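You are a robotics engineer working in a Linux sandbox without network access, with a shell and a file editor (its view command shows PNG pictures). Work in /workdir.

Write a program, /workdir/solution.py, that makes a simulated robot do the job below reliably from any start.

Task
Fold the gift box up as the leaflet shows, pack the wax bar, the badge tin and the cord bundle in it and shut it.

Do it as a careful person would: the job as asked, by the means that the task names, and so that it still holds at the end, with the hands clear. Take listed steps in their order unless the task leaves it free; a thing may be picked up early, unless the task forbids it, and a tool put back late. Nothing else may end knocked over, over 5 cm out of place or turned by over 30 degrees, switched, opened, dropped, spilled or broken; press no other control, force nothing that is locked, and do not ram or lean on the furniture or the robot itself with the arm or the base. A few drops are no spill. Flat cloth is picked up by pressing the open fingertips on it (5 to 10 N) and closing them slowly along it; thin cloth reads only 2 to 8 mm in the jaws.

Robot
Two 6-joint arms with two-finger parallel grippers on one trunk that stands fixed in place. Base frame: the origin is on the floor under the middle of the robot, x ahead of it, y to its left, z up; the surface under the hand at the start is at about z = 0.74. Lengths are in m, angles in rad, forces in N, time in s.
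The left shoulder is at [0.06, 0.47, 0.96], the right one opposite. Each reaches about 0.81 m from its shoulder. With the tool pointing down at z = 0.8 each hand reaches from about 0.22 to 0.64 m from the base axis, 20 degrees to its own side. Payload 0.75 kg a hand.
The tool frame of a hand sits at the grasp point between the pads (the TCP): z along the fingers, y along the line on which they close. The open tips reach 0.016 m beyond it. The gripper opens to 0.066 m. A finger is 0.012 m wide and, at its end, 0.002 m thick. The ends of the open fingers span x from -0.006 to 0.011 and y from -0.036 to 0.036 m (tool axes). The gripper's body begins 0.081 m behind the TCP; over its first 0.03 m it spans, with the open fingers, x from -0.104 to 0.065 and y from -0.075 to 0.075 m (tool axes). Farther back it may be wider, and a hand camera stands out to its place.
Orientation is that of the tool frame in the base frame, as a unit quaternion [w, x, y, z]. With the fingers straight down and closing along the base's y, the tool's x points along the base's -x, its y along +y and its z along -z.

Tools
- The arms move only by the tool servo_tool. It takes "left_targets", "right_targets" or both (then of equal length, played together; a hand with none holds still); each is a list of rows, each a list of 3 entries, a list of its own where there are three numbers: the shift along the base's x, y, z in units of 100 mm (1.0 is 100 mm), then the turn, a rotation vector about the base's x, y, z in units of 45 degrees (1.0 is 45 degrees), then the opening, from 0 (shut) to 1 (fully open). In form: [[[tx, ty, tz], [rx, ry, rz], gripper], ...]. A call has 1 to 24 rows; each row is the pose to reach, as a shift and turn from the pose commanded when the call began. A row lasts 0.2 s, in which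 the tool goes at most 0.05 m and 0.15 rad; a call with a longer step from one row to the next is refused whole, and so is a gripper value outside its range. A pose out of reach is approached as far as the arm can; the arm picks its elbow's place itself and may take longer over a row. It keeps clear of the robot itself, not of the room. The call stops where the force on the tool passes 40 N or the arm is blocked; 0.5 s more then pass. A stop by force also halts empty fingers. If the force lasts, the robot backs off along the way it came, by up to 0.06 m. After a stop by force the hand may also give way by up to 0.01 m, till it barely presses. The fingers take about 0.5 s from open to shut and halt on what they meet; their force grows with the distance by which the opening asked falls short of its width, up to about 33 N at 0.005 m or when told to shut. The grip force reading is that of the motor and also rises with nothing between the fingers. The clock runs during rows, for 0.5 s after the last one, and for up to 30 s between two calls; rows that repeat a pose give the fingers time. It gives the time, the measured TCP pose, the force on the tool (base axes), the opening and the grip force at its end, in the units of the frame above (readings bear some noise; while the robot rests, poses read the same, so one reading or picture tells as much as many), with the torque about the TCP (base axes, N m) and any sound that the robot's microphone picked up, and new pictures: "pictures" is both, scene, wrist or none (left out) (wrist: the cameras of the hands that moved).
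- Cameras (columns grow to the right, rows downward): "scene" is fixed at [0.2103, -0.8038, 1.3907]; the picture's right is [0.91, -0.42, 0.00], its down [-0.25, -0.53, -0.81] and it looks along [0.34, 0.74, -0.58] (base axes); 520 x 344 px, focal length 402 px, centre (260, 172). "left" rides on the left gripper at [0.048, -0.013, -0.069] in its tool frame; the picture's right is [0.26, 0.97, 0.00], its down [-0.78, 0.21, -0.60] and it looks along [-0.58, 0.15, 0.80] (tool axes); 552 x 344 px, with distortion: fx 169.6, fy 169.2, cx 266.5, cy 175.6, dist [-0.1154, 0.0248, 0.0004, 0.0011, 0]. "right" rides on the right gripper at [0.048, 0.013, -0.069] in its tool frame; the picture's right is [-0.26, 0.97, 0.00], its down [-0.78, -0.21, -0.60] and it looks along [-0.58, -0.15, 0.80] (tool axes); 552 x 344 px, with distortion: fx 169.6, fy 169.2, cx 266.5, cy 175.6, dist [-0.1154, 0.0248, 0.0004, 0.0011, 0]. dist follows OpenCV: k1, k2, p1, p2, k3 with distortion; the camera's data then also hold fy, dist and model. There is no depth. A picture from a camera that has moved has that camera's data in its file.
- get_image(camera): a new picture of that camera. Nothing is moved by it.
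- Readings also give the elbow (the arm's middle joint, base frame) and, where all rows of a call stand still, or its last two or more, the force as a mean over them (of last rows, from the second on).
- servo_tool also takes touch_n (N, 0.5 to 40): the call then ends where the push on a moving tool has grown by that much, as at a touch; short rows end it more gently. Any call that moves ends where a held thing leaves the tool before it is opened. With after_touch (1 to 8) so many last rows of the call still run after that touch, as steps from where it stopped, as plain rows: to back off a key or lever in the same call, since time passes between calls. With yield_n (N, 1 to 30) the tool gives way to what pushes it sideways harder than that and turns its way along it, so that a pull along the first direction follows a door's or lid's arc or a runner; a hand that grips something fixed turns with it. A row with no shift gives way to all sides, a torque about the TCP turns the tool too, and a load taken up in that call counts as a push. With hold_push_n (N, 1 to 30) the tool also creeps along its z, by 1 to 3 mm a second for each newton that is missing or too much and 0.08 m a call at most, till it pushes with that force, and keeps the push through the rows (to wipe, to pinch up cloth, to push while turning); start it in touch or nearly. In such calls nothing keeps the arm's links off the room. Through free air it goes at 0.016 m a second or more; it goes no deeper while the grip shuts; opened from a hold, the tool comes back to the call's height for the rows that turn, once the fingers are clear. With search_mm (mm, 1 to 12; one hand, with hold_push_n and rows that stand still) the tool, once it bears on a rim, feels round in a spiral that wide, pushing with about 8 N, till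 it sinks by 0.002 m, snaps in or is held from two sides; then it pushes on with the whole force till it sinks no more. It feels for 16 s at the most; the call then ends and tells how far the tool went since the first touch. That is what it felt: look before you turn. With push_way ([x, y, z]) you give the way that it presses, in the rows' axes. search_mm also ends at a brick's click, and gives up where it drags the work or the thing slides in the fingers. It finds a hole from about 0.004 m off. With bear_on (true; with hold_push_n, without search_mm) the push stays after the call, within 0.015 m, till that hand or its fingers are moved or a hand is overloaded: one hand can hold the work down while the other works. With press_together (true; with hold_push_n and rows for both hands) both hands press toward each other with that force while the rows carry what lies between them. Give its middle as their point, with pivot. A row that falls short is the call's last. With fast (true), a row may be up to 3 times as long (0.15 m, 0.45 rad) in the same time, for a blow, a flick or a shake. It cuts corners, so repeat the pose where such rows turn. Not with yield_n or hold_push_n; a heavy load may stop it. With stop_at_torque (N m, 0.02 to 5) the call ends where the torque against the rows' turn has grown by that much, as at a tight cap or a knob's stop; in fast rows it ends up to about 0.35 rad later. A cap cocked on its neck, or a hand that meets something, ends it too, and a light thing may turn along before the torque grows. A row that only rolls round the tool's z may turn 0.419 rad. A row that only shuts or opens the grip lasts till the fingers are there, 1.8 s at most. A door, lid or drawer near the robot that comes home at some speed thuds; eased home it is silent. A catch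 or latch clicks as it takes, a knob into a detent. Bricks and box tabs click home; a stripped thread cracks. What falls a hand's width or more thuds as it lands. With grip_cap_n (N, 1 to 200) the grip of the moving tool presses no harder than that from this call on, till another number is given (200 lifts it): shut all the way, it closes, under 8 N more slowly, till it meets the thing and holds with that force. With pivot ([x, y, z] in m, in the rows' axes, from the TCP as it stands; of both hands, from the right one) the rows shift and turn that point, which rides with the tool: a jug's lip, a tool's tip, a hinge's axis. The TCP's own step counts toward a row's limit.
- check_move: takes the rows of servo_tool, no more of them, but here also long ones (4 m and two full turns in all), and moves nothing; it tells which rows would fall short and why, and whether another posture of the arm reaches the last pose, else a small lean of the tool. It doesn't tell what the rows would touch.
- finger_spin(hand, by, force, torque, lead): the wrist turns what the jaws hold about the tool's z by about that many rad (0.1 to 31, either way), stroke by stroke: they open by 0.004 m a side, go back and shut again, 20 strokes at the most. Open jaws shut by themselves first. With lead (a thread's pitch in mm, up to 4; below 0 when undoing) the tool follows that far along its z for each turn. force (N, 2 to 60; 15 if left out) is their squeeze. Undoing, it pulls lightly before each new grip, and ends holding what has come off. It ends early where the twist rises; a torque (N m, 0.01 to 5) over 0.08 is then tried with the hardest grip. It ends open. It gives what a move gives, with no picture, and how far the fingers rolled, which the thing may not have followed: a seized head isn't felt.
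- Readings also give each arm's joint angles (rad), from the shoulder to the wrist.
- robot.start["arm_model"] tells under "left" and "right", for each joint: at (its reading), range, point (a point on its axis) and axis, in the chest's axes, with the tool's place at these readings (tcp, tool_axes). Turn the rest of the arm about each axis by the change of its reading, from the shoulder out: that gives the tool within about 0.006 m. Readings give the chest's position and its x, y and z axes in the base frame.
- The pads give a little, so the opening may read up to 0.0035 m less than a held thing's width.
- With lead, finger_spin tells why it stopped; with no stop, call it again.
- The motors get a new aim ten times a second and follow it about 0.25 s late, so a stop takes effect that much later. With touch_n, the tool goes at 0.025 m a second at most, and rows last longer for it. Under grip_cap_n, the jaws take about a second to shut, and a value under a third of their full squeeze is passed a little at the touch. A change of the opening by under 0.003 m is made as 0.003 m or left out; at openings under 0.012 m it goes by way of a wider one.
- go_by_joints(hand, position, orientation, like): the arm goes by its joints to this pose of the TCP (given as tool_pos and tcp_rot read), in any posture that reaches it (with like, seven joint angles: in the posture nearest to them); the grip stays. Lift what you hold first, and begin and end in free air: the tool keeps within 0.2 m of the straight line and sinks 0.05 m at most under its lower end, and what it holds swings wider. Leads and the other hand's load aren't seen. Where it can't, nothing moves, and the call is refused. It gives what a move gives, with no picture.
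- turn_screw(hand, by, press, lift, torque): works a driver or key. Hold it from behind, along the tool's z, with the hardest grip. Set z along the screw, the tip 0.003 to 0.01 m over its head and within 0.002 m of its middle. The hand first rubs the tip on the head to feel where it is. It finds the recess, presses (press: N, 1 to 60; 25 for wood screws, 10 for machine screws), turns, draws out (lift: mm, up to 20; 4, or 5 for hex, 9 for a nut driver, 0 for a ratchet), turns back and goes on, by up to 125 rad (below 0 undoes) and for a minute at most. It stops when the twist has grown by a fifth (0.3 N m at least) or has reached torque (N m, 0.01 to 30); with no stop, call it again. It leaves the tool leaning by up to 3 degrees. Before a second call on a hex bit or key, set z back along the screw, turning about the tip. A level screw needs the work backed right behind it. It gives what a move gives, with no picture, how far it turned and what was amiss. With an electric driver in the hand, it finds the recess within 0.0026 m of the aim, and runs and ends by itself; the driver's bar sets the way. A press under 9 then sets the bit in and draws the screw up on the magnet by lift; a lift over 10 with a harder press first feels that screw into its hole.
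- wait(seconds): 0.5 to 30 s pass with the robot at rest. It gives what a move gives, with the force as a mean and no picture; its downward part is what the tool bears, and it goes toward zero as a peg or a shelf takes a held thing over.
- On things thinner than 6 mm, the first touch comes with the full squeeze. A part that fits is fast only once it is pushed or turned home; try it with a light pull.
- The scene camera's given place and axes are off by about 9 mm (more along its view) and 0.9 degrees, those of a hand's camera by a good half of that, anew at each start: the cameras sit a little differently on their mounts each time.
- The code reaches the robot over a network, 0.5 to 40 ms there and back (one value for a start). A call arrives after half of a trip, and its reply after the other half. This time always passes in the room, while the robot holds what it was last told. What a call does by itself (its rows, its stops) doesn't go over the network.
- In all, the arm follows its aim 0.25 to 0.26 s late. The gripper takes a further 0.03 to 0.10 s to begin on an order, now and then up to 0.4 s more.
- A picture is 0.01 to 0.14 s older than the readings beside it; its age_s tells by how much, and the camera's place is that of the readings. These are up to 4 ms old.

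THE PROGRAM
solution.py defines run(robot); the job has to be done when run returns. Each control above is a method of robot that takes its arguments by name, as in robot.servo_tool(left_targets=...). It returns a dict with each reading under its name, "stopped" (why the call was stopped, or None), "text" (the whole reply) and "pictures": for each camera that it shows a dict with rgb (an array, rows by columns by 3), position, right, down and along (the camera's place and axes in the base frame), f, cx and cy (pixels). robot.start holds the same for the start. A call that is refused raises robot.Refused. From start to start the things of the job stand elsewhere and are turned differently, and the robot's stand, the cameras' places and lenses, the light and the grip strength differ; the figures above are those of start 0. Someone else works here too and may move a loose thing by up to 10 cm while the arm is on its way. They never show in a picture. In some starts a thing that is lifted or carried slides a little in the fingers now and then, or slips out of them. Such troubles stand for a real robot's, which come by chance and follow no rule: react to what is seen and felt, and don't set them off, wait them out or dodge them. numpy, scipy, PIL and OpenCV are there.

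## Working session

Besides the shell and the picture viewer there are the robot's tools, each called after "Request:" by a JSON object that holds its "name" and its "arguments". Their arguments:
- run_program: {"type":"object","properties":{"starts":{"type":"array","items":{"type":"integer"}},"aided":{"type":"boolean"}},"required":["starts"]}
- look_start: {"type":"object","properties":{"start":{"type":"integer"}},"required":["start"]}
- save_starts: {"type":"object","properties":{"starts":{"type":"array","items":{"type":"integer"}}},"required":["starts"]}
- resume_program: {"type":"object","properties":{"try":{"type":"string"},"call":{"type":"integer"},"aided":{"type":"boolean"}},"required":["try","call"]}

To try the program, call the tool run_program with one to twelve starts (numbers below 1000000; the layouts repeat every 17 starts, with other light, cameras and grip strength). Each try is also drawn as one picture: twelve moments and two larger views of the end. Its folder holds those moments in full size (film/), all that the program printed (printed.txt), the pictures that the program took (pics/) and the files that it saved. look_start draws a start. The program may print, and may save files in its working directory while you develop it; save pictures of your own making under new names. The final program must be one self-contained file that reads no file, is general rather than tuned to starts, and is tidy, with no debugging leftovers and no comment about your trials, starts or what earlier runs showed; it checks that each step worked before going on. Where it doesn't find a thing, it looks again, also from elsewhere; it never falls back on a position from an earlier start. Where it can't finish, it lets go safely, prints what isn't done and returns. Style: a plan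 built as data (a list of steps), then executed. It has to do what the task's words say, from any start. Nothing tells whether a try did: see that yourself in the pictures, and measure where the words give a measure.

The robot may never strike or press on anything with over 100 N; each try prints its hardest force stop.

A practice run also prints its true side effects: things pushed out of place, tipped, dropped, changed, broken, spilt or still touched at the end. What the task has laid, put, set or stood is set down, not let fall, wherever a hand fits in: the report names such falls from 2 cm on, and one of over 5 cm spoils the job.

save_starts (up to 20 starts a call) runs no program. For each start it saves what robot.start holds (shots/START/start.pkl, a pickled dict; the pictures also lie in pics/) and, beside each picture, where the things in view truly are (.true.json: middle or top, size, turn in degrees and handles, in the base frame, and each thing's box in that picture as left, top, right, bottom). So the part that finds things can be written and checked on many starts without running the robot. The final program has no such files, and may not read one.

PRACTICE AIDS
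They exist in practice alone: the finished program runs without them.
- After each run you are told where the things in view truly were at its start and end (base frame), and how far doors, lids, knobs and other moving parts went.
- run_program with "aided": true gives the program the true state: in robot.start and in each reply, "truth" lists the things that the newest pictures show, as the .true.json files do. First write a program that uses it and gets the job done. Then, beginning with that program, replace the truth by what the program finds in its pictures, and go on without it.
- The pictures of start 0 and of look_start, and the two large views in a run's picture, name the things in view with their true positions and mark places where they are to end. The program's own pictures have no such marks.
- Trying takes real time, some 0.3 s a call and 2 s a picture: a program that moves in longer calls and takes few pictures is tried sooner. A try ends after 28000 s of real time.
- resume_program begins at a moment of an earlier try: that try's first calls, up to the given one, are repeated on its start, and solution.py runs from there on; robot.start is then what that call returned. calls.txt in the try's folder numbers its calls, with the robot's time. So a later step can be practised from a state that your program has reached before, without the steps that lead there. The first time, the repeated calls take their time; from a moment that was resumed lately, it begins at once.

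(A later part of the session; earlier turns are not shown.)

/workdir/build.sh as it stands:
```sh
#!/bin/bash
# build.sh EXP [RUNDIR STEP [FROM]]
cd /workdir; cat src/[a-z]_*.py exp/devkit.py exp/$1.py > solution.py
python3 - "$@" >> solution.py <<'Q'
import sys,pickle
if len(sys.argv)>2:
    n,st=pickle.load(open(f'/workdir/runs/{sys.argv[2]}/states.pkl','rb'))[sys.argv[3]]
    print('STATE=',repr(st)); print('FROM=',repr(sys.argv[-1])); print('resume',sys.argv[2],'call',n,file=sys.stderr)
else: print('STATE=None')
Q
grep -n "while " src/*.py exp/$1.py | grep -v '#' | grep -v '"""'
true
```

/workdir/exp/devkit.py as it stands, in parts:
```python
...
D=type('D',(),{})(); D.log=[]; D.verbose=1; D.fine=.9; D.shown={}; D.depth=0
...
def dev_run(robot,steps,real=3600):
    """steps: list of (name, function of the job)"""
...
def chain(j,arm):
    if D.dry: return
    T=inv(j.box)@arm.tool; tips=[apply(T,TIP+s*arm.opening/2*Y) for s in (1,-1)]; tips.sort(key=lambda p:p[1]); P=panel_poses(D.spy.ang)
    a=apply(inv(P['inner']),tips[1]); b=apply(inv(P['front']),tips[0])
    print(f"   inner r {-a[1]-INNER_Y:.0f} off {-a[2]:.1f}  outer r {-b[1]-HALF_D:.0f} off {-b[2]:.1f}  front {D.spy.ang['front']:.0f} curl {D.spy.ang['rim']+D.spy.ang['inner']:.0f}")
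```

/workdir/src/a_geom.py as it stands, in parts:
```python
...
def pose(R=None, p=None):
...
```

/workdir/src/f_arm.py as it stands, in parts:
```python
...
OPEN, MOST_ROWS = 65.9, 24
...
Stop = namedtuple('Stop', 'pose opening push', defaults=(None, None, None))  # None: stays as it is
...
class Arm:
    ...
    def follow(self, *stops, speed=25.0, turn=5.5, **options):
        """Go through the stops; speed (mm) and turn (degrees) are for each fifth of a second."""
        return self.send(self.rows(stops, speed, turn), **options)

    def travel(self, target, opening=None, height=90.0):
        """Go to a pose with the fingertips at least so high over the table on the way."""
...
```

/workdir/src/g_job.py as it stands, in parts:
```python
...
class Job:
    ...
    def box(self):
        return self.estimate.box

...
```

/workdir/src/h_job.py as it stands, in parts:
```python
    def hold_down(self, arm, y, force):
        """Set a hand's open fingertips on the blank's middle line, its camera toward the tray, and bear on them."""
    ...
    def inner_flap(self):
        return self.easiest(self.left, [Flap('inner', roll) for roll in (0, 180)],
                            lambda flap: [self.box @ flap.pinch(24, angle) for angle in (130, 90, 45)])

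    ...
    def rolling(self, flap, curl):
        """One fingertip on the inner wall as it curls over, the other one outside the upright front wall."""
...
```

```bash
cd /workdir && cat > exp/g1.py <<'EOF'
def trial(j):
    D.fine=.4
    arm, flap = j.left, j.inner_flap()
    j.hold_down(j.right, 215, 20)
    print({k:round(v,1) for k,v in D.spy.ang.items() if 'side' in k or 'front' in k or k in('rim','inner')})
    outside, near = (pose(p=-gap * j.box[:3, 1]) @ j.rolling(flap, 30).pose for gap in (95, 40))
    arm.travel(outside, OPEN, 110)
    arm.follow(Stop(near), j.rolling(flap, 30), speed=6); chain(j,arm)
    for c in range(40,161,10):
        arm.follow(j.rolling(flap, c-5),j.rolling(flap, c), speed=2.5); chain(j,arm)
def run(robot): dev_run(robot,[('latch',trial)],3000)
EOF
./build.sh g1 053_start6 latch
```

```text
resume 053_start6 call 418
```

Request:
{"name": "resume_program", "arguments": {"try": "053_start6", "call": 418, "aided": true}}

```text
start 6: the program ran to its end; ended at 936 s after 19 calls; force stops 0; side effects: gift box front is still touched; gift box inner is still touched; gift box lid is still touched; picture: runs/054_start6/film.png
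truly, at the start (base frame, m): gift box middle [0.464, -0.199, 0.741], turned -162.0 degrees; wax bar middle [0.6, 0.045, 0.749], turned 42.0 degrees; gift box inside top [0.465, -0.2, 0.743], turned -162.0 degrees; badge tin middle [0.47, 0.078, 0.749], turned 171.0 degrees; cord bundle middle [0.649, -0.109, 0.749], turned -67.0 degrees; gift box inner wall middle [0.413, -0.042, 0.741], turned to 0.0 degrees (shut 90.0, open 0.0); gift box wall top middle [0.422, -0.069, 0.741], turned to -0.0 degrees (shut 90.0, open 0.0); gift box right side middle [0.367, -0.23, 0.741], turned to -0.0 degrees (shut 90.0, open 0.0); gift box right back ear middle [0.4, -0.332, 0.741], turned to 0.0 degrees (shut 90.0, open 0.0); gift box front wall middle [0.431, -0.097, 0.741], turned to -0.0 degrees (shut 90.0, open 0.0); gift box back wall middle [0.497, -0.301, 0.741], turned to -0.0 degrees (shut 90.0, open 0.0); gift box right front ear middle [0.334, -0.128, 0.741], turned to -0.0 degrees (shut 90.0, open 0.0); gift box left front ear middle [0.528, -0.065, 0.741], turned to -0.0 degrees (shut 90.0, open 0.0); gift box left side middle [0.562, -0.167, 0.741], turned to -0.0 degrees (shut 90.0, open 0.0); gift box right lid wing middle [0.443, -0.429, 0.741], turned to 0.0 degrees (shut 90.0, open 0.0); gift box left back ear middle [0.594, -0.269, 0.741], turned to 0.0 degrees (shut 90.0, open 0.0)
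truly, at the end (base frame, m): gift box middle [0.34, -0.024, 0.741], turned 180.0 degrees; wax bar middle [0.544, 0.317, 0.749], turned 90.0 degrees; gift box inside top [0.34, -0.026, 0.743], turned 180.0 degrees; badge tin middle [0.442, 0.322, 0.749], turned 138.0 degrees; cord bundle middle [0.517, 0.221, 0.749], turned -90.0 degrees; gift box inner wall middle [0.341, 0.043, 0.777], turned to 137.0 degrees (shut 90.0, open 0.0); gift box front wall middle [0.341, 0.057, 0.767], turned to 90.5 degrees (shut 90.0, open 0.0); gift box lid middle [0.338, -0.233, 0.741], turned to 0.0 degrees (shut 90.0, open 0.0); gift box wall top middle [0.341, 0.056, 0.796], turned to 13.8 degrees (shut 90.0, open 0.0); gift box left front ear middle [0.388, 0.054, 0.767], turned to 90.0 degrees (shut 90.0, open 0.0); gift box right front ear middle [0.293, 0.055, 0.768], turned to 89.9 degrees (shut 90.0, open 0.0); gift box left lid wing middle [0.43, -0.237, 0.742], turned to 0.3 degrees (shut 90.0, open 0.0); gift box right lid wing middle [0.247, -0.236, 0.742], turned to 0.1 degrees (shut 90.0, open 0.0); gift box lid flap middle [0.337, -0.331, 0.741], turned to 0.1 degrees (shut 90.0, open 0.0); gift box left side middle [0.417, -0.025, 0.767], turned to 89.3 degrees (shut 90.0, open 0.0); gift box back wall middle [0.339, -0.131, 0.741], turned to -0.0 degrees (shut 90.0, open 0.0)
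truly, parts that move: gift box inner wall turns from 90 (shut) to 0 (open) degrees: 0 at the start, 0 to 137.8 on the way, 137 at the end; gift box wall top turns from 90 (shut) to 0 (open) degrees: -0 at the start, -1.1 to 14.1 on the way, 13.8 at the end; gift box right side turns from 90 (shut) to 0 (open) degrees: -0 at the start, -0 to 148.3 on the way, 88.7 at the end; gift box right back ear turns from 90 (shut) to 0 (open) degrees: 0 at the start, -27.8 to 142.9 on the way, 82.1 at the end; gift box front wall turns from 90 (shut) to 0 (open) degrees: -0 at the start, -2.2 to 90.6 on the way, 90.5 at the end; gift box back wall turns from 90 (shut) to 0 (open) degrees: -0 at the start, -2.1 to 3.4 on the way, -0 at the end; gift box right front ear turns from 90 (shut) to 0 (open) degrees: -0 at the start, -27.8 to 155.5 on the way, 89.9 at the end; gift box left front ear turns from 90 (shut) to 0 (open) degrees: -0 at the start, -32.3 to 154.4 on the way, 90 at the end
   inner r 47 off -2.0  outer r 19 off 1.6  front 90 curl 151
END call 437 real 37s inner=137 rim=14 s+=89 be+=82 front=90 back=-0 fe+=90 fe-=90 s-=89 w+=0 be-=83 lid=0 w-=0 flap=0
```

```bash
cd /workdir && sed 's/\.follow//; s/trial//' runs/054*/log.txt | sed -E 's/ [0-9]+s  l//; s/\| [-0-9,]+//' | paste - - | tr -s ' ' | cut -c1-200
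```

```text
== latch at call 418	{'inner': 23.3, 'rim': -1.1, 'side+': 88.7, 'front': 49.7, 'front ear+': 91.5, 'front ear-': 90.4, 'side-': 89.4}
#419 910s .travel l [0 -190 53] L45 e[0.0 -0.4 -0.7] F[-1 1 2] w66.0/0 	#420 [-2 -93 54] L45 e[-2.2 1.6 -0.2] F[4 -3 3] w65.8/0 tilt1 z0 inner=35.0 rim=4.0 front=90.5 back=0.7
 inner r 21 off 1.7 outer r 29 off 33.3 front 90 curl 39	#421 [-2 -90 52] L45 e[-2.0 -0.7 -1.0] F[3 -6 3] w65.8/0 tilt1 z2 inner=39.7 rim=6.4
 inner r 21 off 1.4 outer r 27 off 30.9 front 90 curl 46	#422 [-2 -86 49] L45 e[-2.3 -1.4 -2.6] F[3 -8 4] w65.8/0 inner=46.9 rim=9.9 back=0.1
 inner r 21 off 0.3 outer r 24 off 26.9 front 90 curl 57	#423 [-2 -84 45] L45 e[-2.3 -3.1 -4.1] F[3 -6 5] w65.8/0 inner=54.1 rim=13.2
 inner r 21 off -0.7 outer r 20 off 24.1 front 91 curl 67	#424 [-3 -81 45] L40 e[-3.3 -2.7 -2.6] F[1 -4 0] w65.9/0 inner=60.6 rim=14.1
 inner r 25 off -1.1 outer r 22 off 23.4 front 91 curl 75	#425 [-4 -76 46] L34 e[-3.9 -1.6 -0.7] F[3 -5 4] w61.8/0 inner=68.0
 inner r 29 off -1.2 outer r 26 off 19.2 front 91 curl 82	#426 [-3 -71 42] L29 e[-3.3 -1.1 -3.9] F[2 -4 4] w52.4/1 inner=84.9 rim=12.6
 inner r 32 off -1.9 outer r 27 off 10.7 front 90 curl 98	#427 [-2 -65 40] L24 e[-2.2 -1.1 -3.3] F[4 -6 5] w43.4/1 inner=93.9 rim=11.6
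 inner r 36 off -1.9 outer r 30 off 2.5 front 90 curl 106	#428 [-2 -65 37] L19 e[-2.4 -1.5 -1.9] F[3 -7 4] w42.0/1 inner=101.5 rim=10.9
 inner r 38 off -2.2 outer r 29 off 2.2 front 90 curl 112	#429 [-3 -66 33] L14 e[-3.2 -2.4 -0.8] F[6 -11 6] w38.5/3 inner=110.9 rim=10.5 fe-=91.1
 inner r 39 off -2.3 outer r 27 off 1.8 front 90 curl 121	#432 [-4 -67 28] L8 e[-4.2 -2.6 -1.7] F[-5 3 0] w36.6/2 inner=122.8 rim=8.0 fe-=91.7
 inner r 43 off -2.4 outer r 23 off 1.9 front 90 curl 131	#435 [-5 -68 22] L3 e[-5.1 -2.5 -2.6] F[-5 2 -0] w32.2/2 inner=133.5 rim=7.5 fe+=90.1 fe-=90.0
 inner r 46 off -1.8 outer r 20 off 1.0 front 90 curl 141	#436 [-5 -69 20] L2 e[-5.1 -0.7 0.0] F[5 -12 7] w29.3/4 inner=137.8 rim=8.6
 inner r 47 off -1.7 outer r 20 off 1.0 front 90 curl 146	#437 [-5 -71 19] L6 e[-5.0 2.1 1.8] F[1 -7 5] w27.4/8 inner=137.0 rim=13.8
 inner r 47 off -2.0 outer r 19 off 1.6 front 90 curl 151	END call 437 real 37s inner=137 rim=14 s+=89 be+=82 front=90 back=-0 fe+=90 fe-=90 s-=89 w+=0 be-=83 lid=0 w-=0 flap=0
```

```bash
cd /workdir && ./build.sh g1 053_start8 latch; for s in 10 11; do python3 w/acts.py 53 $s | grep -E "^(---|topack|shut)" | cut -c1-700; grep -E "^[a-z]" runs/053_start$s/log.txt | cut -c1-170; done
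```

```text
--- 10
topack 73s carry:399,4,-177 drag:349,36,172 carry:326,-9,180(back-1) drag:328,36,178
shut 489s drag:335,-17,179 hold_tray lift_lid(w-90,s+88,back2,lid17) swing_lid(lid71,back22) tuck_flap !!the wings do not go in hold_tray swing_lid(lid73,back26) tuck_flap !!the wings do not go in recognise hold_tray swing_lid(s+89,back34,lid78) !!a pose is out of the right arm's reach hold_tray swing_lid(s-91,lid78,w-90,w+91,back35) !!a pose is out of the right arm's reach hold_tray swing_lid !!a pose is out of the right arm's reach
stand the sides up: the right arm halted: stopped in row 2 (right hand): the force on the tool passed its limit at 40 N (the readings are from after the stop); the comman
stand the wings of the lid up: the right arm halted: stopped in row 9 (right hand): the force on the tool passed its limit at 42 N (the readings are from after the stop);
shut the lid: the wings do not go in
shut the lid: the wings do not go in
shut the lid: a pose is out of the right arm's reach
shut the lid: a pose is out of the right arm's reach
shut the lid: a pose is out of the right arm's reach
--- 11
topack 32s carry:367,23,-178 drag:342,38,178
shut 641s carry:345,-25,-179 hold_tray lift_lid(s+88,s-90,lid14,w-90) swing_lid(back90,lid58) tuck_flap(lid83,flap92,back87,w+93) press_lid(front90,lid85,flap92) swing_lid tuck_flap(s+89,front90,back90,lid88) !!the flap does not give swing_lid tuck_flap !!the arms halted swing_lid tuck_flap(front90,back90,lid88,flap94) !!the flap does not give swing_lid tuck_flap(front90,back90,lid88,flap92) !!the flap does not give swing_lid tuck_flap !!the arms halted
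stand the sides up: the right arm halted: stopped in row 9 (right hand): the force on the tool passed its limit at 40 N (the readings are from after the stop); the comman
stand the wings of the lid up: the right arm halted: stopped in row 9 (right hand): the force on the tool passed its limit at 46 N (the readings are from after the stop);
shut the lid: the flap does not give
shut the lid: the arms halted
shut the lid: the flap does not give
shut the lid: the flap does not give
shut the lid: the arms haltedresume 053_start8 call 382
```

```bash
cd /workdir; ls; ls runs | tail -20; wc -l src/*; cat exp/g1.py; cat build.sh
```

```text
build.sh
exp
old
pics
runs
shots
solution.py
src
start0
w
051_start1
051_start2
051_start3
051_start4
051_start5
052_start0
052_start1
052_start2
052_start3
052_start5
052_start6
053_start0
053_start1
053_start10
053_start11
053_start6
053_start7
053_start8
053_start9
054_start6
   96 src/a_geom.py
  121 src/b_box.py
  125 src/c_cam.py
   65 src/d_kin.py
  215 src/e_track.py
   68 src/e_zitems.py
  225 src/f_arm.py
  440 src/g_job.py
  307 src/h_job.py
  208 src/i_job.py
   34 src/z_plan.py
 1904 total
def trial(j):
    D.fine=.4
    arm, flap = j.left, j.inner_flap()
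    j.hold_down(j.right, 215, 20)
    print({k:round(v,1) for k,v in D.spy.ang.items() if 'side' in k or 'front' in k or k in('rim','inner')})
    outside, near = (pose(p=-gap * j.box[:3, 1]) @ j.rolling(flap, 30).pose for gap in (95, 40))
    arm.travel(outside, OPEN, 110)
    arm.follow(Stop(near), j.rolling(flap, 30), speed=6); chain(j,arm)
    for c in range(40,161,10):
        arm.follow(j.rolling(flap, c-5),j.rolling(flap, c), speed=2.5); chain(j,arm)
def run(robot): dev_run(robot,[('latch',trial)],3000)
#!/bin/bash
# build.sh EXP [RUNDIR STEP [FROM]]
cd /workdir; cat src/[a-z]_*.py exp/devkit.py exp/$1.py > solution.py
python3 - "$@" >> solution.py <<'Q'
import sys,pickle
if len(sys.argv)>2:
    n,st=pickle.load(open(f'/workdir/runs/{sys.argv[2]}/states.pkl','rb'))[sys.argv[3]]
    print('STATE=',repr(st)); print('FROM=',repr(sys.argv[-1])); print('resume',sys.argv[2],'call',n,file=sys.stderr)
else: print('STATE=None')
Q
grep -n "while " src/*.py exp/$1.py | grep -v '#' | grep -v '"""'
true
```

```bash
cd /workdir; cat src/g_job.py
```

```text
# ---------------------------------------------------------------- the job

# A flap's length from its crease to its free edge, and the moment (N mm) that presses it nearly flat.
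FLAPS = {'side': (51.0, 650), 'inner': (55.0, 0), 'flap': (43.0, 380), 'wing': (43.0, 380)}
LATCHED = {'front': 90, 'rim': 80, 'inner': 99, 'front ear+': 90, 'front ear-': 90, 'side+': 89.5, 'side-': 89.5}
SIDES = ('side+', 'side-')
PINCHED_TO, MOST_LEAN = 134, 41  # leaning any farther, the hand would meet the wall opposite
TABLE_X, LEAFLET_X = 130.0, 680.0  # the free table lies between these
STAND_X, STAND_TOP = 185.0, 865.0
TURNING_PLACE = flat_pose(510, -450, 90)
MIDDLE = flat_pose(340, 0, 180)  # where both hands reach the box
UPRIGHT_REACH, LEANING_REACH = 570.0, 730.0  # from a shoulder, with the fingers straight down and slanted
HANDOVER = (385.0, 35.0)
SLOTS = ((445, 320), (545, 320), (520, 220), (505, 135), (590, 310), (560, 230))
PACKING, SHUTTING = flat_pose(322, 40, 180), flat_pose(345, -30, 180)
SEATS = {BAR.name: (12, -31, 0), TIN.name: (36, 30, 0), CORD.name: (-24, 33, 90)}  # in the box frame
ITEM_GRIP = grip_pose((0, 0, 4), Y)


def set_of(bend):
    """The angle that a crease keeps after it has been held bent."""
    return max(0.62 * (bend - 8), 0)


HAND_BODY = np.array(corners((-28, 28), (-75, 0, 75), (-72, -95)) + corners((65,), (-30, 30), (-60, -88))
                     + corners((-104,), (-28, 28), (-80, -130)) + corners((-35, 35), (-35, 35), (-130, -180, -230)))


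def room(side, poses):
    """How freely (about degrees) a hand takes these poses, for its joints, the stand and the leaflet."""
    body = np.vstack([apply(tool, HAND_BODY) for tool in poses])
    stand = np.maximum(body[:, 0] - STAND_X, body[:, 2] - STAND_TOP).min()
    leaflet = np.min(LEAFLET_X + 0.35 * (body[:, 2] - TABLE_Z) - body[:, 0])
    return min(ease(side, poses), stand / 2, leaflet / 2)


def clearance(poses, other):
    """About how far a hand in these poses stays from the other hand."""
    body = np.vstack([apply(tool, HAND_BODY) for tool in poses])
    return np.linalg.norm(body[:, None] - apply(other, HAND_BODY), axis=2).min() - 25


def distance(arm, place):
    return np.linalg.norm((place[:3, 3] - shoulder_of(arm.side))[:2])


def stretched(arm, point):
    """The tool with its tips at a point, slanted as much as the reach demands."""
    back = (shoulder_of(arm.side) - point)[:2]
    return grip_pose(point, back, np.degrees(np.arcsin(np.clip((np.linalg.norm(back) - 560) / 225, 0, 0.75))), -90)


def nearer(place, by_right):
    """Where to slide a far item so that the left hand can take it."""
    shoulder = shoulder_of('left')[:2]
    return HANDOVER if by_right else shoulder + (UPRIGHT_REACH - 35) * unit(place[:2, 3] - shoulder)


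def inner_wall(front, curl, radius, off=0.0):
    """A point of the inner wall's middle line, so far from its crease and so far off toward its outer face."""
    poses = panel_poses({'front': front, 'rim': curl / 2, 'inner': curl / 2})
    return apply(poses['inner'], (0, -INNER_Y - radius, CARD / 2 - off))


def any_of(crease, angles):
    """Shapes in which a crease is as it was, or else at about one of these angles."""
    return [{}] + [{crease: (angle, 7 if angle else 1)} for angle in angles]


def front_shape(front, curl):
    return {'front': (front, 7 if front else 1), 'rim': (curl / 2, 2), 'inner': (curl / 2, 7)}


def lid_shape(back, lid, flap, spread):
    ear = (np.interp(back, (60, 88), (85, 90)), 2)
    return {'back': (back, spread if back < 80 else 2), 'lid': (lid, spread), 'flap': (flap, spread), 'back ear+': ear, 'back ear-': ear}


class Flap:
    """Tool poses, in the box frame, for raising a flap that lies on the table."""

    def __init__(self, crease, roll):
        panel = PANELS['rim' if crease == 'inner' else crease]
        self.crease, self.point, self.way, self.roll = crease, panel.point, panel.way, roll
        self.length, self.moment = FLAPS[crease.rstrip('+-')]
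        self.grip = self.pinch(24, 90)

    def at(self, out, height):
        return self.point + out * self.way + (height - CARD / 2) * Z

    def by_outer_tip(self, out, height, lean, opening):
        return grip_pose(self.at(out, height), -self.way, lean, self.roll, -opening / 2)

    def by_inner_tip(self, inset, height, lean, opening):
        return grip_pose(self.at(-inset, CARD + height + 2.2 * max(sind(lean), 0)), -self.way, lean, self.roll, opening / 2)

    def pinch(self, radius, angle):
        return grip_pose(self.at(radius * cosd(angle), CARD / 2 + radius * sind(angle)), -self.way, min(angle - 90, MOST_LEAN), self.roll)

    def pressing(self, radius, angle, lean, opening):
        """With the outer fingertip on the flap's outer face."""
        out, height = rot(Z, angle)[:2, :2] @ (radius, -CARD / 2)
        return self.by_outer_tip(out, CARD / 2 + height, lean, opening)

    def sweep(self):
        return [self.by_inner_tip(15, 0, 40, OPEN)] + [self.pinch(self.length - 10, angle) for angle in range(135, 44, -15)]

    def levering(self, inset, lean, rest):
        """With the inner tip on the blank and the flap's edge on the outer finger: the flap's angle and the opening."""
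        lead = np.degrees(np.arcsin(sind(rest) + (CARD / 2 + inset * sind(lean)) / self.length))
        return lean + lead, inset * cosd(lean) + self.length * cosd(lead)


class Job:
    def __init__(self, robot):
        self.robot = robot
        self.arms = {side: Arm(robot, side) for side in ('right', 'left')}
        self.first = [Picture(name, robot.start['pictures'][name], self.arms[name].joints if name in self.arms else None)
                      for name in ('scene', 'right', 'left')]
        self.estimate = Estimate({p.name: fit_mount(p.name, [(p, self.arms[p.name].opening)])[0] for p in self.first[1:]})
        self.near = self.far = None  # the box's sides, as they first lie to the robot
        self.places, self.packed, self.held = {}, set(), None
        self.shapes = [{}]  # what the box may have sprung to, unseen
        for arm in self.arms.values():
            arm.estimate, arm.partner = self.estimate, self.left if arm is self.right else self.right
            arm.synchronise()

    @property
    def box(self):
        return self.estimate.box

    @property
    def angles(self):
        return self.estimate.angles

    @property
    def right(self):
        return self.arms['right']

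    @property
    def left(self):
        return self.arms['left']

    # ------------------------------------------------------------ looking

    def take_in(self, pictures, strictness):
        """Update the estimate; gives how well the pictures agree with it (above 0: well enough)."""
        scores = [self.estimate.update(picture, strictness) for picture in pictures]
        return sum(score if score > 0 else 4 * score for score in scores)

    def refind(self, pictures, shift, turn):
        """Search the pictures for the box, in any of its likely shapes and within so much of where it was."""
        estimate = self.estimate
        x, P = estimate.x.copy(), estimate.P.copy()
        best = (0, x, P)
        for shape in self.shapes:
            estimate.x, estimate.P = x.copy(), P.copy()
            estimate.expect(shape)
            shaped = estimate.x, estimate.P
            for place in [estimate.box] + estimate.search(pictures, shift, turn)[:3]:
                estimate.x, estimate.P = map(np.copy, shaped)
                estimate.expect_box(place, 15, 5)
                score = self.take_in(pictures, 2) - 4 * (shape is not self.shapes[0])
                best = max(best, (score, estimate.x, estimate.P), key=lambda found: found[0])
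        score, estimate.x, estimate.P = best
        return score > 0

    def recognise(self, arm):
        """Find the box and its shape afresh, if need be from higher up."""
        for attempt in range(4):
            for crease in self.estimate.loose:
                self.estimate.expect_crease(crease, self.angles[crease], max(self.estimate.spread(crease), 3 + 2 * attempt))
            if self.refind(arm.pictures('both'), 140, 36):
                return
            arm.travel(grip_pose(tip_of(arm.aim) * (1, 1, 0) + (-20 * attempt, 0, TABLE_Z + 150), Y))
        raise Trouble('the box is not to be seen')

    def glance(self, arm, which='wrist'):
        """Bring the estimate up to date, if the pictures show the box as expected."""
        self.estimate.loosen()
        return self.take_in(arm.pictures(which), 30) > 0

    def look(self, arm, which='wrist'):
        if not self.glance(arm, which):
            self.recognise(arm)

    def find_box(self):
        """Find the flat blank in the first pictures, or else from above the table's middle."""
        pictures = self.first
        for y in (-150, -330, 0, None):
            self.estimate.expect_box(flat_pose(450, -150, 0), 15, 5)
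            if self.refind(pictures, 220, 180):
                self.near, self.far = '+-' if self.box[0, 0] < 0 else '-+'
                return
            if y is not None:
                self.make_way(self.right)
                self.right.travel(grip_pose((400, y, TABLE_Z + 190), Y), OPEN, 150)
                pictures = self.right.pictures('both')
        raise Trouble('the box is not to be seen')

    def park(self, arm):
        """Take a hand out to its own side."""
        rest = grip_pose((330, 380 if arm.side == 'left' else -380, TABLE_Z + 170), Y)
        if np.linalg.norm(tip_of(arm.aim) - tip_of(rest)) > 5:
            arm.travel(rest, OPEN, 150)

    def make_way(self, arm):
        self.park(arm.partner)

    def easiest(self, arm, options, poses):
        """The option whose poses suit the arm best."""
        def merit(option):
            run = poses(option)
            q = joints_for(arm.side, run[0])
            free = min(room(arm.side, run), clearance(run, arm.partner.aim) / 2, 15)
            return free - (9 if q is None else np.abs(q - arm.aim_joints).max() / 60)
        return max(options, key=merit)

    # ------------------------------------------------------------ moving the box

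    def freedom(self, crease, box):
        """How freely the right hand can work a crease with the box at a place."""
        return max(room('right', [box @ tool for tool in Flap(crease, roll).sweep()]) for roll in (0, 180))

    def place_for(self, crease, yaws):
        """A place for the box, clear of the other things, at which the right hand can work this crease freely."""
        def merit(box):
            spread = apply(box, card)
            border = min(spread[:, 0].min() - TABLE_X, LEAFLET_X - spread[:, 0].max(), spread[:, 1].min() + 830) / 2 + 10
            way = np.linalg.norm((box - self.box)[:2, 3]) + 3 * abs(wrap(yaw_of(box) - yaw_of(self.box)))
            return min(self.freedom(crease, box), border, 18) - way / 100 - max(spread[:, 1].max() - clear_to, 0) / 10
        card = card_points(self.angles)[::4]
        clear_to = max(min(place[1, 3] for place in self.places.values()) - 90, -80)
        hinge = inv(pose(p=PANELS[crease].point * (1, 1, 0)))
        places = [flat_pose(x, y, yaw) @ hinge for x in (370, 390, 410) for y in range(-560, -229, 30) for yaw in yaws]
        return max(places, key=merit)

    def drag_box(self, arm, target):
        """Slide the box a stretch toward a place, with the fingertips pressed on its floor or its lid."""
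        def on_card(height):
            return grip_pose(apply(self.box, (0, spot, CARD + height)), Y)
        spot = min((205,) if self.packed else (0, 205),
                   key=lambda y: abs(np.linalg.norm(apply(self.box, (0, y, 0)) - shoulder_of(arm.side)) - 450))
        arm.travel(on_card(70), OPEN, 70)
        self.look(arm)
        arm.follow(Stop(on_card(55)), Stop(on_card(6)))
        arm.press(on_card(0), 15)
        shift = (target - self.box)[:3, 3] * (1, 1, 0)
        shift = unit(shift) * min(np.linalg.norm(shift), 140)
        arm.follow(Stop(push=arm.push + 8 * unit(shift)), Stop(pose(p=shift + 6 * unit(shift)) @ arm.aim), speed=12)
        self.estimate.expect_box(pose(p=shift) @ self.box, 14, 4)
        arm.follow(Stop(arm.tool, push=NO_PUSH), Stop(raised(arm.tool, 75)))
        self.look(arm, 'both')

    def carry_box(self, arm, wall, places):
        """Slide the box through some places by one of its standing walls."""
        arm.travel(raised(self.box @ wall.grip, 55), 50, 75)
        self.look(arm)
        arm.follow(Stop(self.box @ wall.grip))
        arm.follow(Stop(opening=0), grip_cap_n=200)
        if 0.5 < arm.opening < 9:
            arm.follow(*(Stop(box @ wall.grip) for box in places), speed=16, turn=3)
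            self.estimate.expect_box(places[-1], 6, 3)
        arm.follow(Stop(opening=50), Stop(), Stop(raised(arm.aim, 55)))
        self.look(arm, 'both')

    def move_box(self, place):
        """One move of the box toward a place: by a side wall if the hand can, else by its floor or lid."""
        def grips(wall):
            return [blend(a, b, t, NOUGHT) @ wall.grip for a, b in zip((self.box, *path), path) for t in (0, 0.5, 1)]
        arm = self.right
        self.make_way(arm)
        walls = [Flap(side, roll) for side in SIDES if self.angles[side] > 70 for roll in (0, 180)]
        shift, turn = apart(place, self.box)
        handy = flat_pose(np.clip(place[0, 3], 350, 420), min(place[1, 3], -150), yaw_of(place))
        paths = [[TURNING_PLACE, place], [TURNING_PLACE, handy], [TURNING_PLACE]] if turn > 100 else [[place]]
        if turn <= 100 and (shift > 90 or turn > 5):
            paths += [[blend(self.box, place, 0.5, NOUGHT)]] * (shift > 90) + [[handy], [blend(self.box, handy, 0.5, NOUGHT)]] * (turn > 5)
        for path in paths if walls else ():
            wall = self.easiest(arm, walls, grips)
            if room(arm.side, grips(wall)) > 0:
                return self.carry_box(arm, wall, path)
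        self.drag_box(arm, handy if walls and turn > 5 else place)

    def bring_box(self, place):
        """Move the box to a place, unless it is about there."""
        for _ in range(8):
            shift, turn = apart(place, self.box)
            if shift < 20 and turn < 6:
                return
            self.move_box(place)
        raise Trouble('the box does not move')

    def present(self, crease, yaws):
        """Move the box till the right hand can work a crease freely; gives the number of moves."""
        for moves in range(8):
            free = self.freedom(crease, self.box)
            if free > 12:
                return moves
            place = self.place_for(crease, yaws or [yaw_of(self.box)])
            if free > self.freedom(crease, place) - 5:
                return moves
            self.move_box(place)
        raise Trouble('the box does not move')

    # ------------------------------------------------------------ folding

    def doubt(self, *creases):
        """Have the next look measure these creases afresh."""
        for crease in creases:
            if abs(self.angles[crease]) > 3:
                self.estimate.expect_crease(crease, self.angles[crease], 7)

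    def look_at_flap(self, arm, flap):
        """Measure a flap: a standing one from inside, where its edge shows against the table."""
        out = -50 if self.angles[flap.crease] > 55 else flap.length - 10
        arm.travel(self.box @ flap.by_outer_tip(out, 80, 0, OPEN), OPEN, 70)
        self.doubt(flap.crease)
        self.look(arm)
        return self.angles[flap.crease]

    def pry(self, arm, flap, rest, leans=(11, 19, 27, 35)):
        """Lift a low flap: one fingertip holds the blank down while the other finger levers the edge up."""
        def fork(lean, opening=OPEN, height=0):
            return self.box @ flap.by_inner_tip(inset, height, lean, opening)

        def lever(lean):
            span = flap.levering(inset, lean, rest)[1]
            return Stop(fork(lean, span), span - 11)

        def level_by_feel():
            for lean in np.arange(-3.4, -0.9, 0.4):
                arm.follow(Stop(fork(lean)))
                if arm.moment @ self.box[:3, :3] @ np.cross(flap.way, Z) < -0.33:
                    return lean
        flat = rest < 12
        inset, first = min(OPEN - flap.length * cosd(rest) - (3 if flat else 5), 17), -3.8 if flat else 0
        arm.follow(Stop(fork(first, height=45), OPEN), Stop(fork(first, height=10 + rest / 2)))
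        self.look(arm)
        arm.approach(fork(first, height=25), fork(first, height=4), 1.6)
        arm.press(fork(first, height=1.4 * flat), 24)
        inset = (flap.point - apply(inv(self.box), tip_of(arm.tool))) @ flap.way + OPEN / 2
        level, reached = level_by_feel() if flat else first, 0
        if level is not None:
            arm.bear(25)
            arm.follow(lever(level), Stop(), Stop(), Stop(), grip_cap_n=15)
            for last, lean in zip((level, *leans), leans):
                if arm.grip < 5:
                    break
                arm.follow(*map(lever, np.linspace(last, lean, 4)[1:]), turn=1.3)
                arm.bear(25)
                if arm.grip >= 5:
                    reached = flap.levering(inset, lean, rest)[0]
                    arm.wait(8 if lean == leans[-1] else 5)
            arm.follow(Stop(opening=min(arm.opening + 3, OPEN), push=0.5 * arm.push), Stop(), grip_cap_n=200)
        arm.follow(Stop(push=NO_PUSH), Stop(raised(arm.aim, 4), OPEN), Stop(), Stop(raised(arm.aim, 60)))
        return reached

    def bend(self, arm, flap, rest, angle):
        """Pinch a flap that stands a little off the table and bend it up, long enough for the crease to set."""
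        out, height = flap.length * cosd(rest), flap.length * sind(rest)
        depth, first = min((height - 4) / sind(50), flap.length - 26), max(rest + 8, 45)
        tip, radius = (out - depth * cosd(50), height - depth * sind(50)), flap.length - depth
        entry = [self.box @ flap.by_outer_tip(*place, -45, 44) for place in ((out + 12, 55), (out + 8, tip[1]), tip)]
        arm.follow(Stop(entry[0], 44))
        arm.follow(*map(Stop, entry[1:]), speed=8)
        arm.follow(Stop(self.box @ flap.pinch(radius, first), 14), Stop(opening=0), Stop(), Stop(), speed=4, grip_cap_n=200)
        reached = 0
        if 0.5 < arm.opening < 9:
            arm.follow(*(Stop(self.box @ flap.pinch(radius + 3, a), push=(45 - a) / 15 * Z) for a in np.linspace(first, 90, 4)), turn=2.2)
            if 0.5 < arm.opening < 4.5:
                reached = angle
                arm.follow(*(Stop(self.box @ flap.pinch(radius + 3, a), push=-7 * Z) for a in np.linspace(90, angle, 4)[1:]), turn=2.2)
                arm.wait(6)
                arm.follow(*(Stop(self.box @ flap.pinch(radius + 3, a), push=-3 * Z) for a in np.linspace(angle, angle - 45, 4)[1:]))
        arm.follow(Stop(opening=40, push=NO_PUSH), Stop(), Stop(raised(arm.aim, 55)))
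        return reached

    def squash(self, arm, flap, rest, angle):
        """Pinch a standing flap by its edge, swing it over, press it down with the outer fingertip and let it up."""
        def pressing(bend, lean, opening, moment):
            way = unit(cosd(bend) * Z - 0.55 * sind(bend) * self.box[:3, :3] @ flap.way)
            return Stop(self.box @ flap.pressing(radius, bend, lean, opening), opening, moment / radius * way)
        radius, first = flap.length - 11, np.clip(rest, 65, 95)
        arm.follow(Stop(self.box @ flap.pinch(flap.length + 25, first), 40), Stop(self.box @ flap.pinch(radius, first)), speed=12)
        arm.follow(Stop(opening=0), Stop(), Stop(), grip_cap_n=200)
        if 0.5 < arm.opening < 9:
            arm.follow(*(Stop(self.box @ flap.pinch(radius, a), push=-7 * Z) for a in np.linspace(first, PINCHED_TO, 6)[1:]), turn=2.2)
        held = 0.5 < arm.opening < 4.5
        if held:
            arm.follow(Stop(push=pressing(PINCHED_TO, 0, 0, 450).push), Stop(), pressing(137, 33, 12, 450), pressing(144, 22, 16, 450), turn=2)
            arm.follow(pressing(151, 12, 22, (450 + flap.moment) / 2), pressing(angle, 2, 28, flap.moment), turn=1.5)
            for _ in range(2):
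                arm.follow(Stop(push=arm.push - np.clip(-2 * arm.lag[2], 0, np.clip(29 - arm.force[2], 0, 6)) * Z))
                arm.wait(4)
            arm.follow(*(pressing(a, 0, 28, m) for a, m in ((140, 220), (120, 50), (100, 0), (90, 0))), speed=4)
        arm.follow(Stop(opening=40, push=NO_PUSH), Stop(), Stop(raised(arm.aim, 50)))
        return angle * held

    def fold(self, crease, wanted, angle, yaws=()):
        """Stand up a flap that lies on the table by bending it to an angle, till it stays at the wanted one."""
        arm = self.right
        self.make_way(arm)
        self.shapes = any_of(crease, (0, 20, 48, 80))
        reached, other_way = -90, False
        for _ in range(16):
            if self.angles[crease] < min(wanted, 80):
                self.present(crease, yaws)
            flap = self.easiest(arm, [Flap(crease, roll) for roll in (0, 180)], lambda f: [self.box @ t for t in f.sweep()])
            rest = self.look_at_flap(arm, flap)
            if rest >= wanted:
                return
            if self.present(crease, yaws):
                continue
            reached, other_way = rest, rest < reached + 3 and not other_way
            if rest > 58:
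                bent = self.squash(arm, flap, rest, angle + 4 * (rest > 80))
                wanted -= 1.5 * (bent > 0)
            elif rest > 36 or rest > 16 and (rest > 25) != other_way:
                bent = self.bend(arm, flap, rest, min(angle, 120))
            else:
                bent = self.pry(arm, flap, max(rest, 0), (11, 19, 27, 35) if rest < 12 else (10, 19, 28))
            self.estimate.expect_box(pose(p=-8 * (bent > 90) * self.box[:3, :3] @ flap.way) @ self.box, 9, 3)
            self.estimate.expect_crease(crease, max(set_of(bent), rest), 7)
            for ear in (name for name, panel in PANELS.items() if panel.parent == crease and bent > PINCHED_TO):
                self.estimate.expect_crease(ear, -20, 5.5)
        raise Trouble(f'the {crease} does not stay up')

    def fold_sides(self):
        """Stand both sides up, then see that neither was knocked back."""
        for wanted in (89.5, 85):
            self.fold('side' + self.near, wanted, 157)
            self.fold('side' + self.far, wanted, 157, (150, 162, 172))

    def fold_wings(self):
        for wanted in (88.5, 85):
            for wing in ('wing-', 'wing+'):
                self.fold(wing, wanted, 156, (180,))
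```

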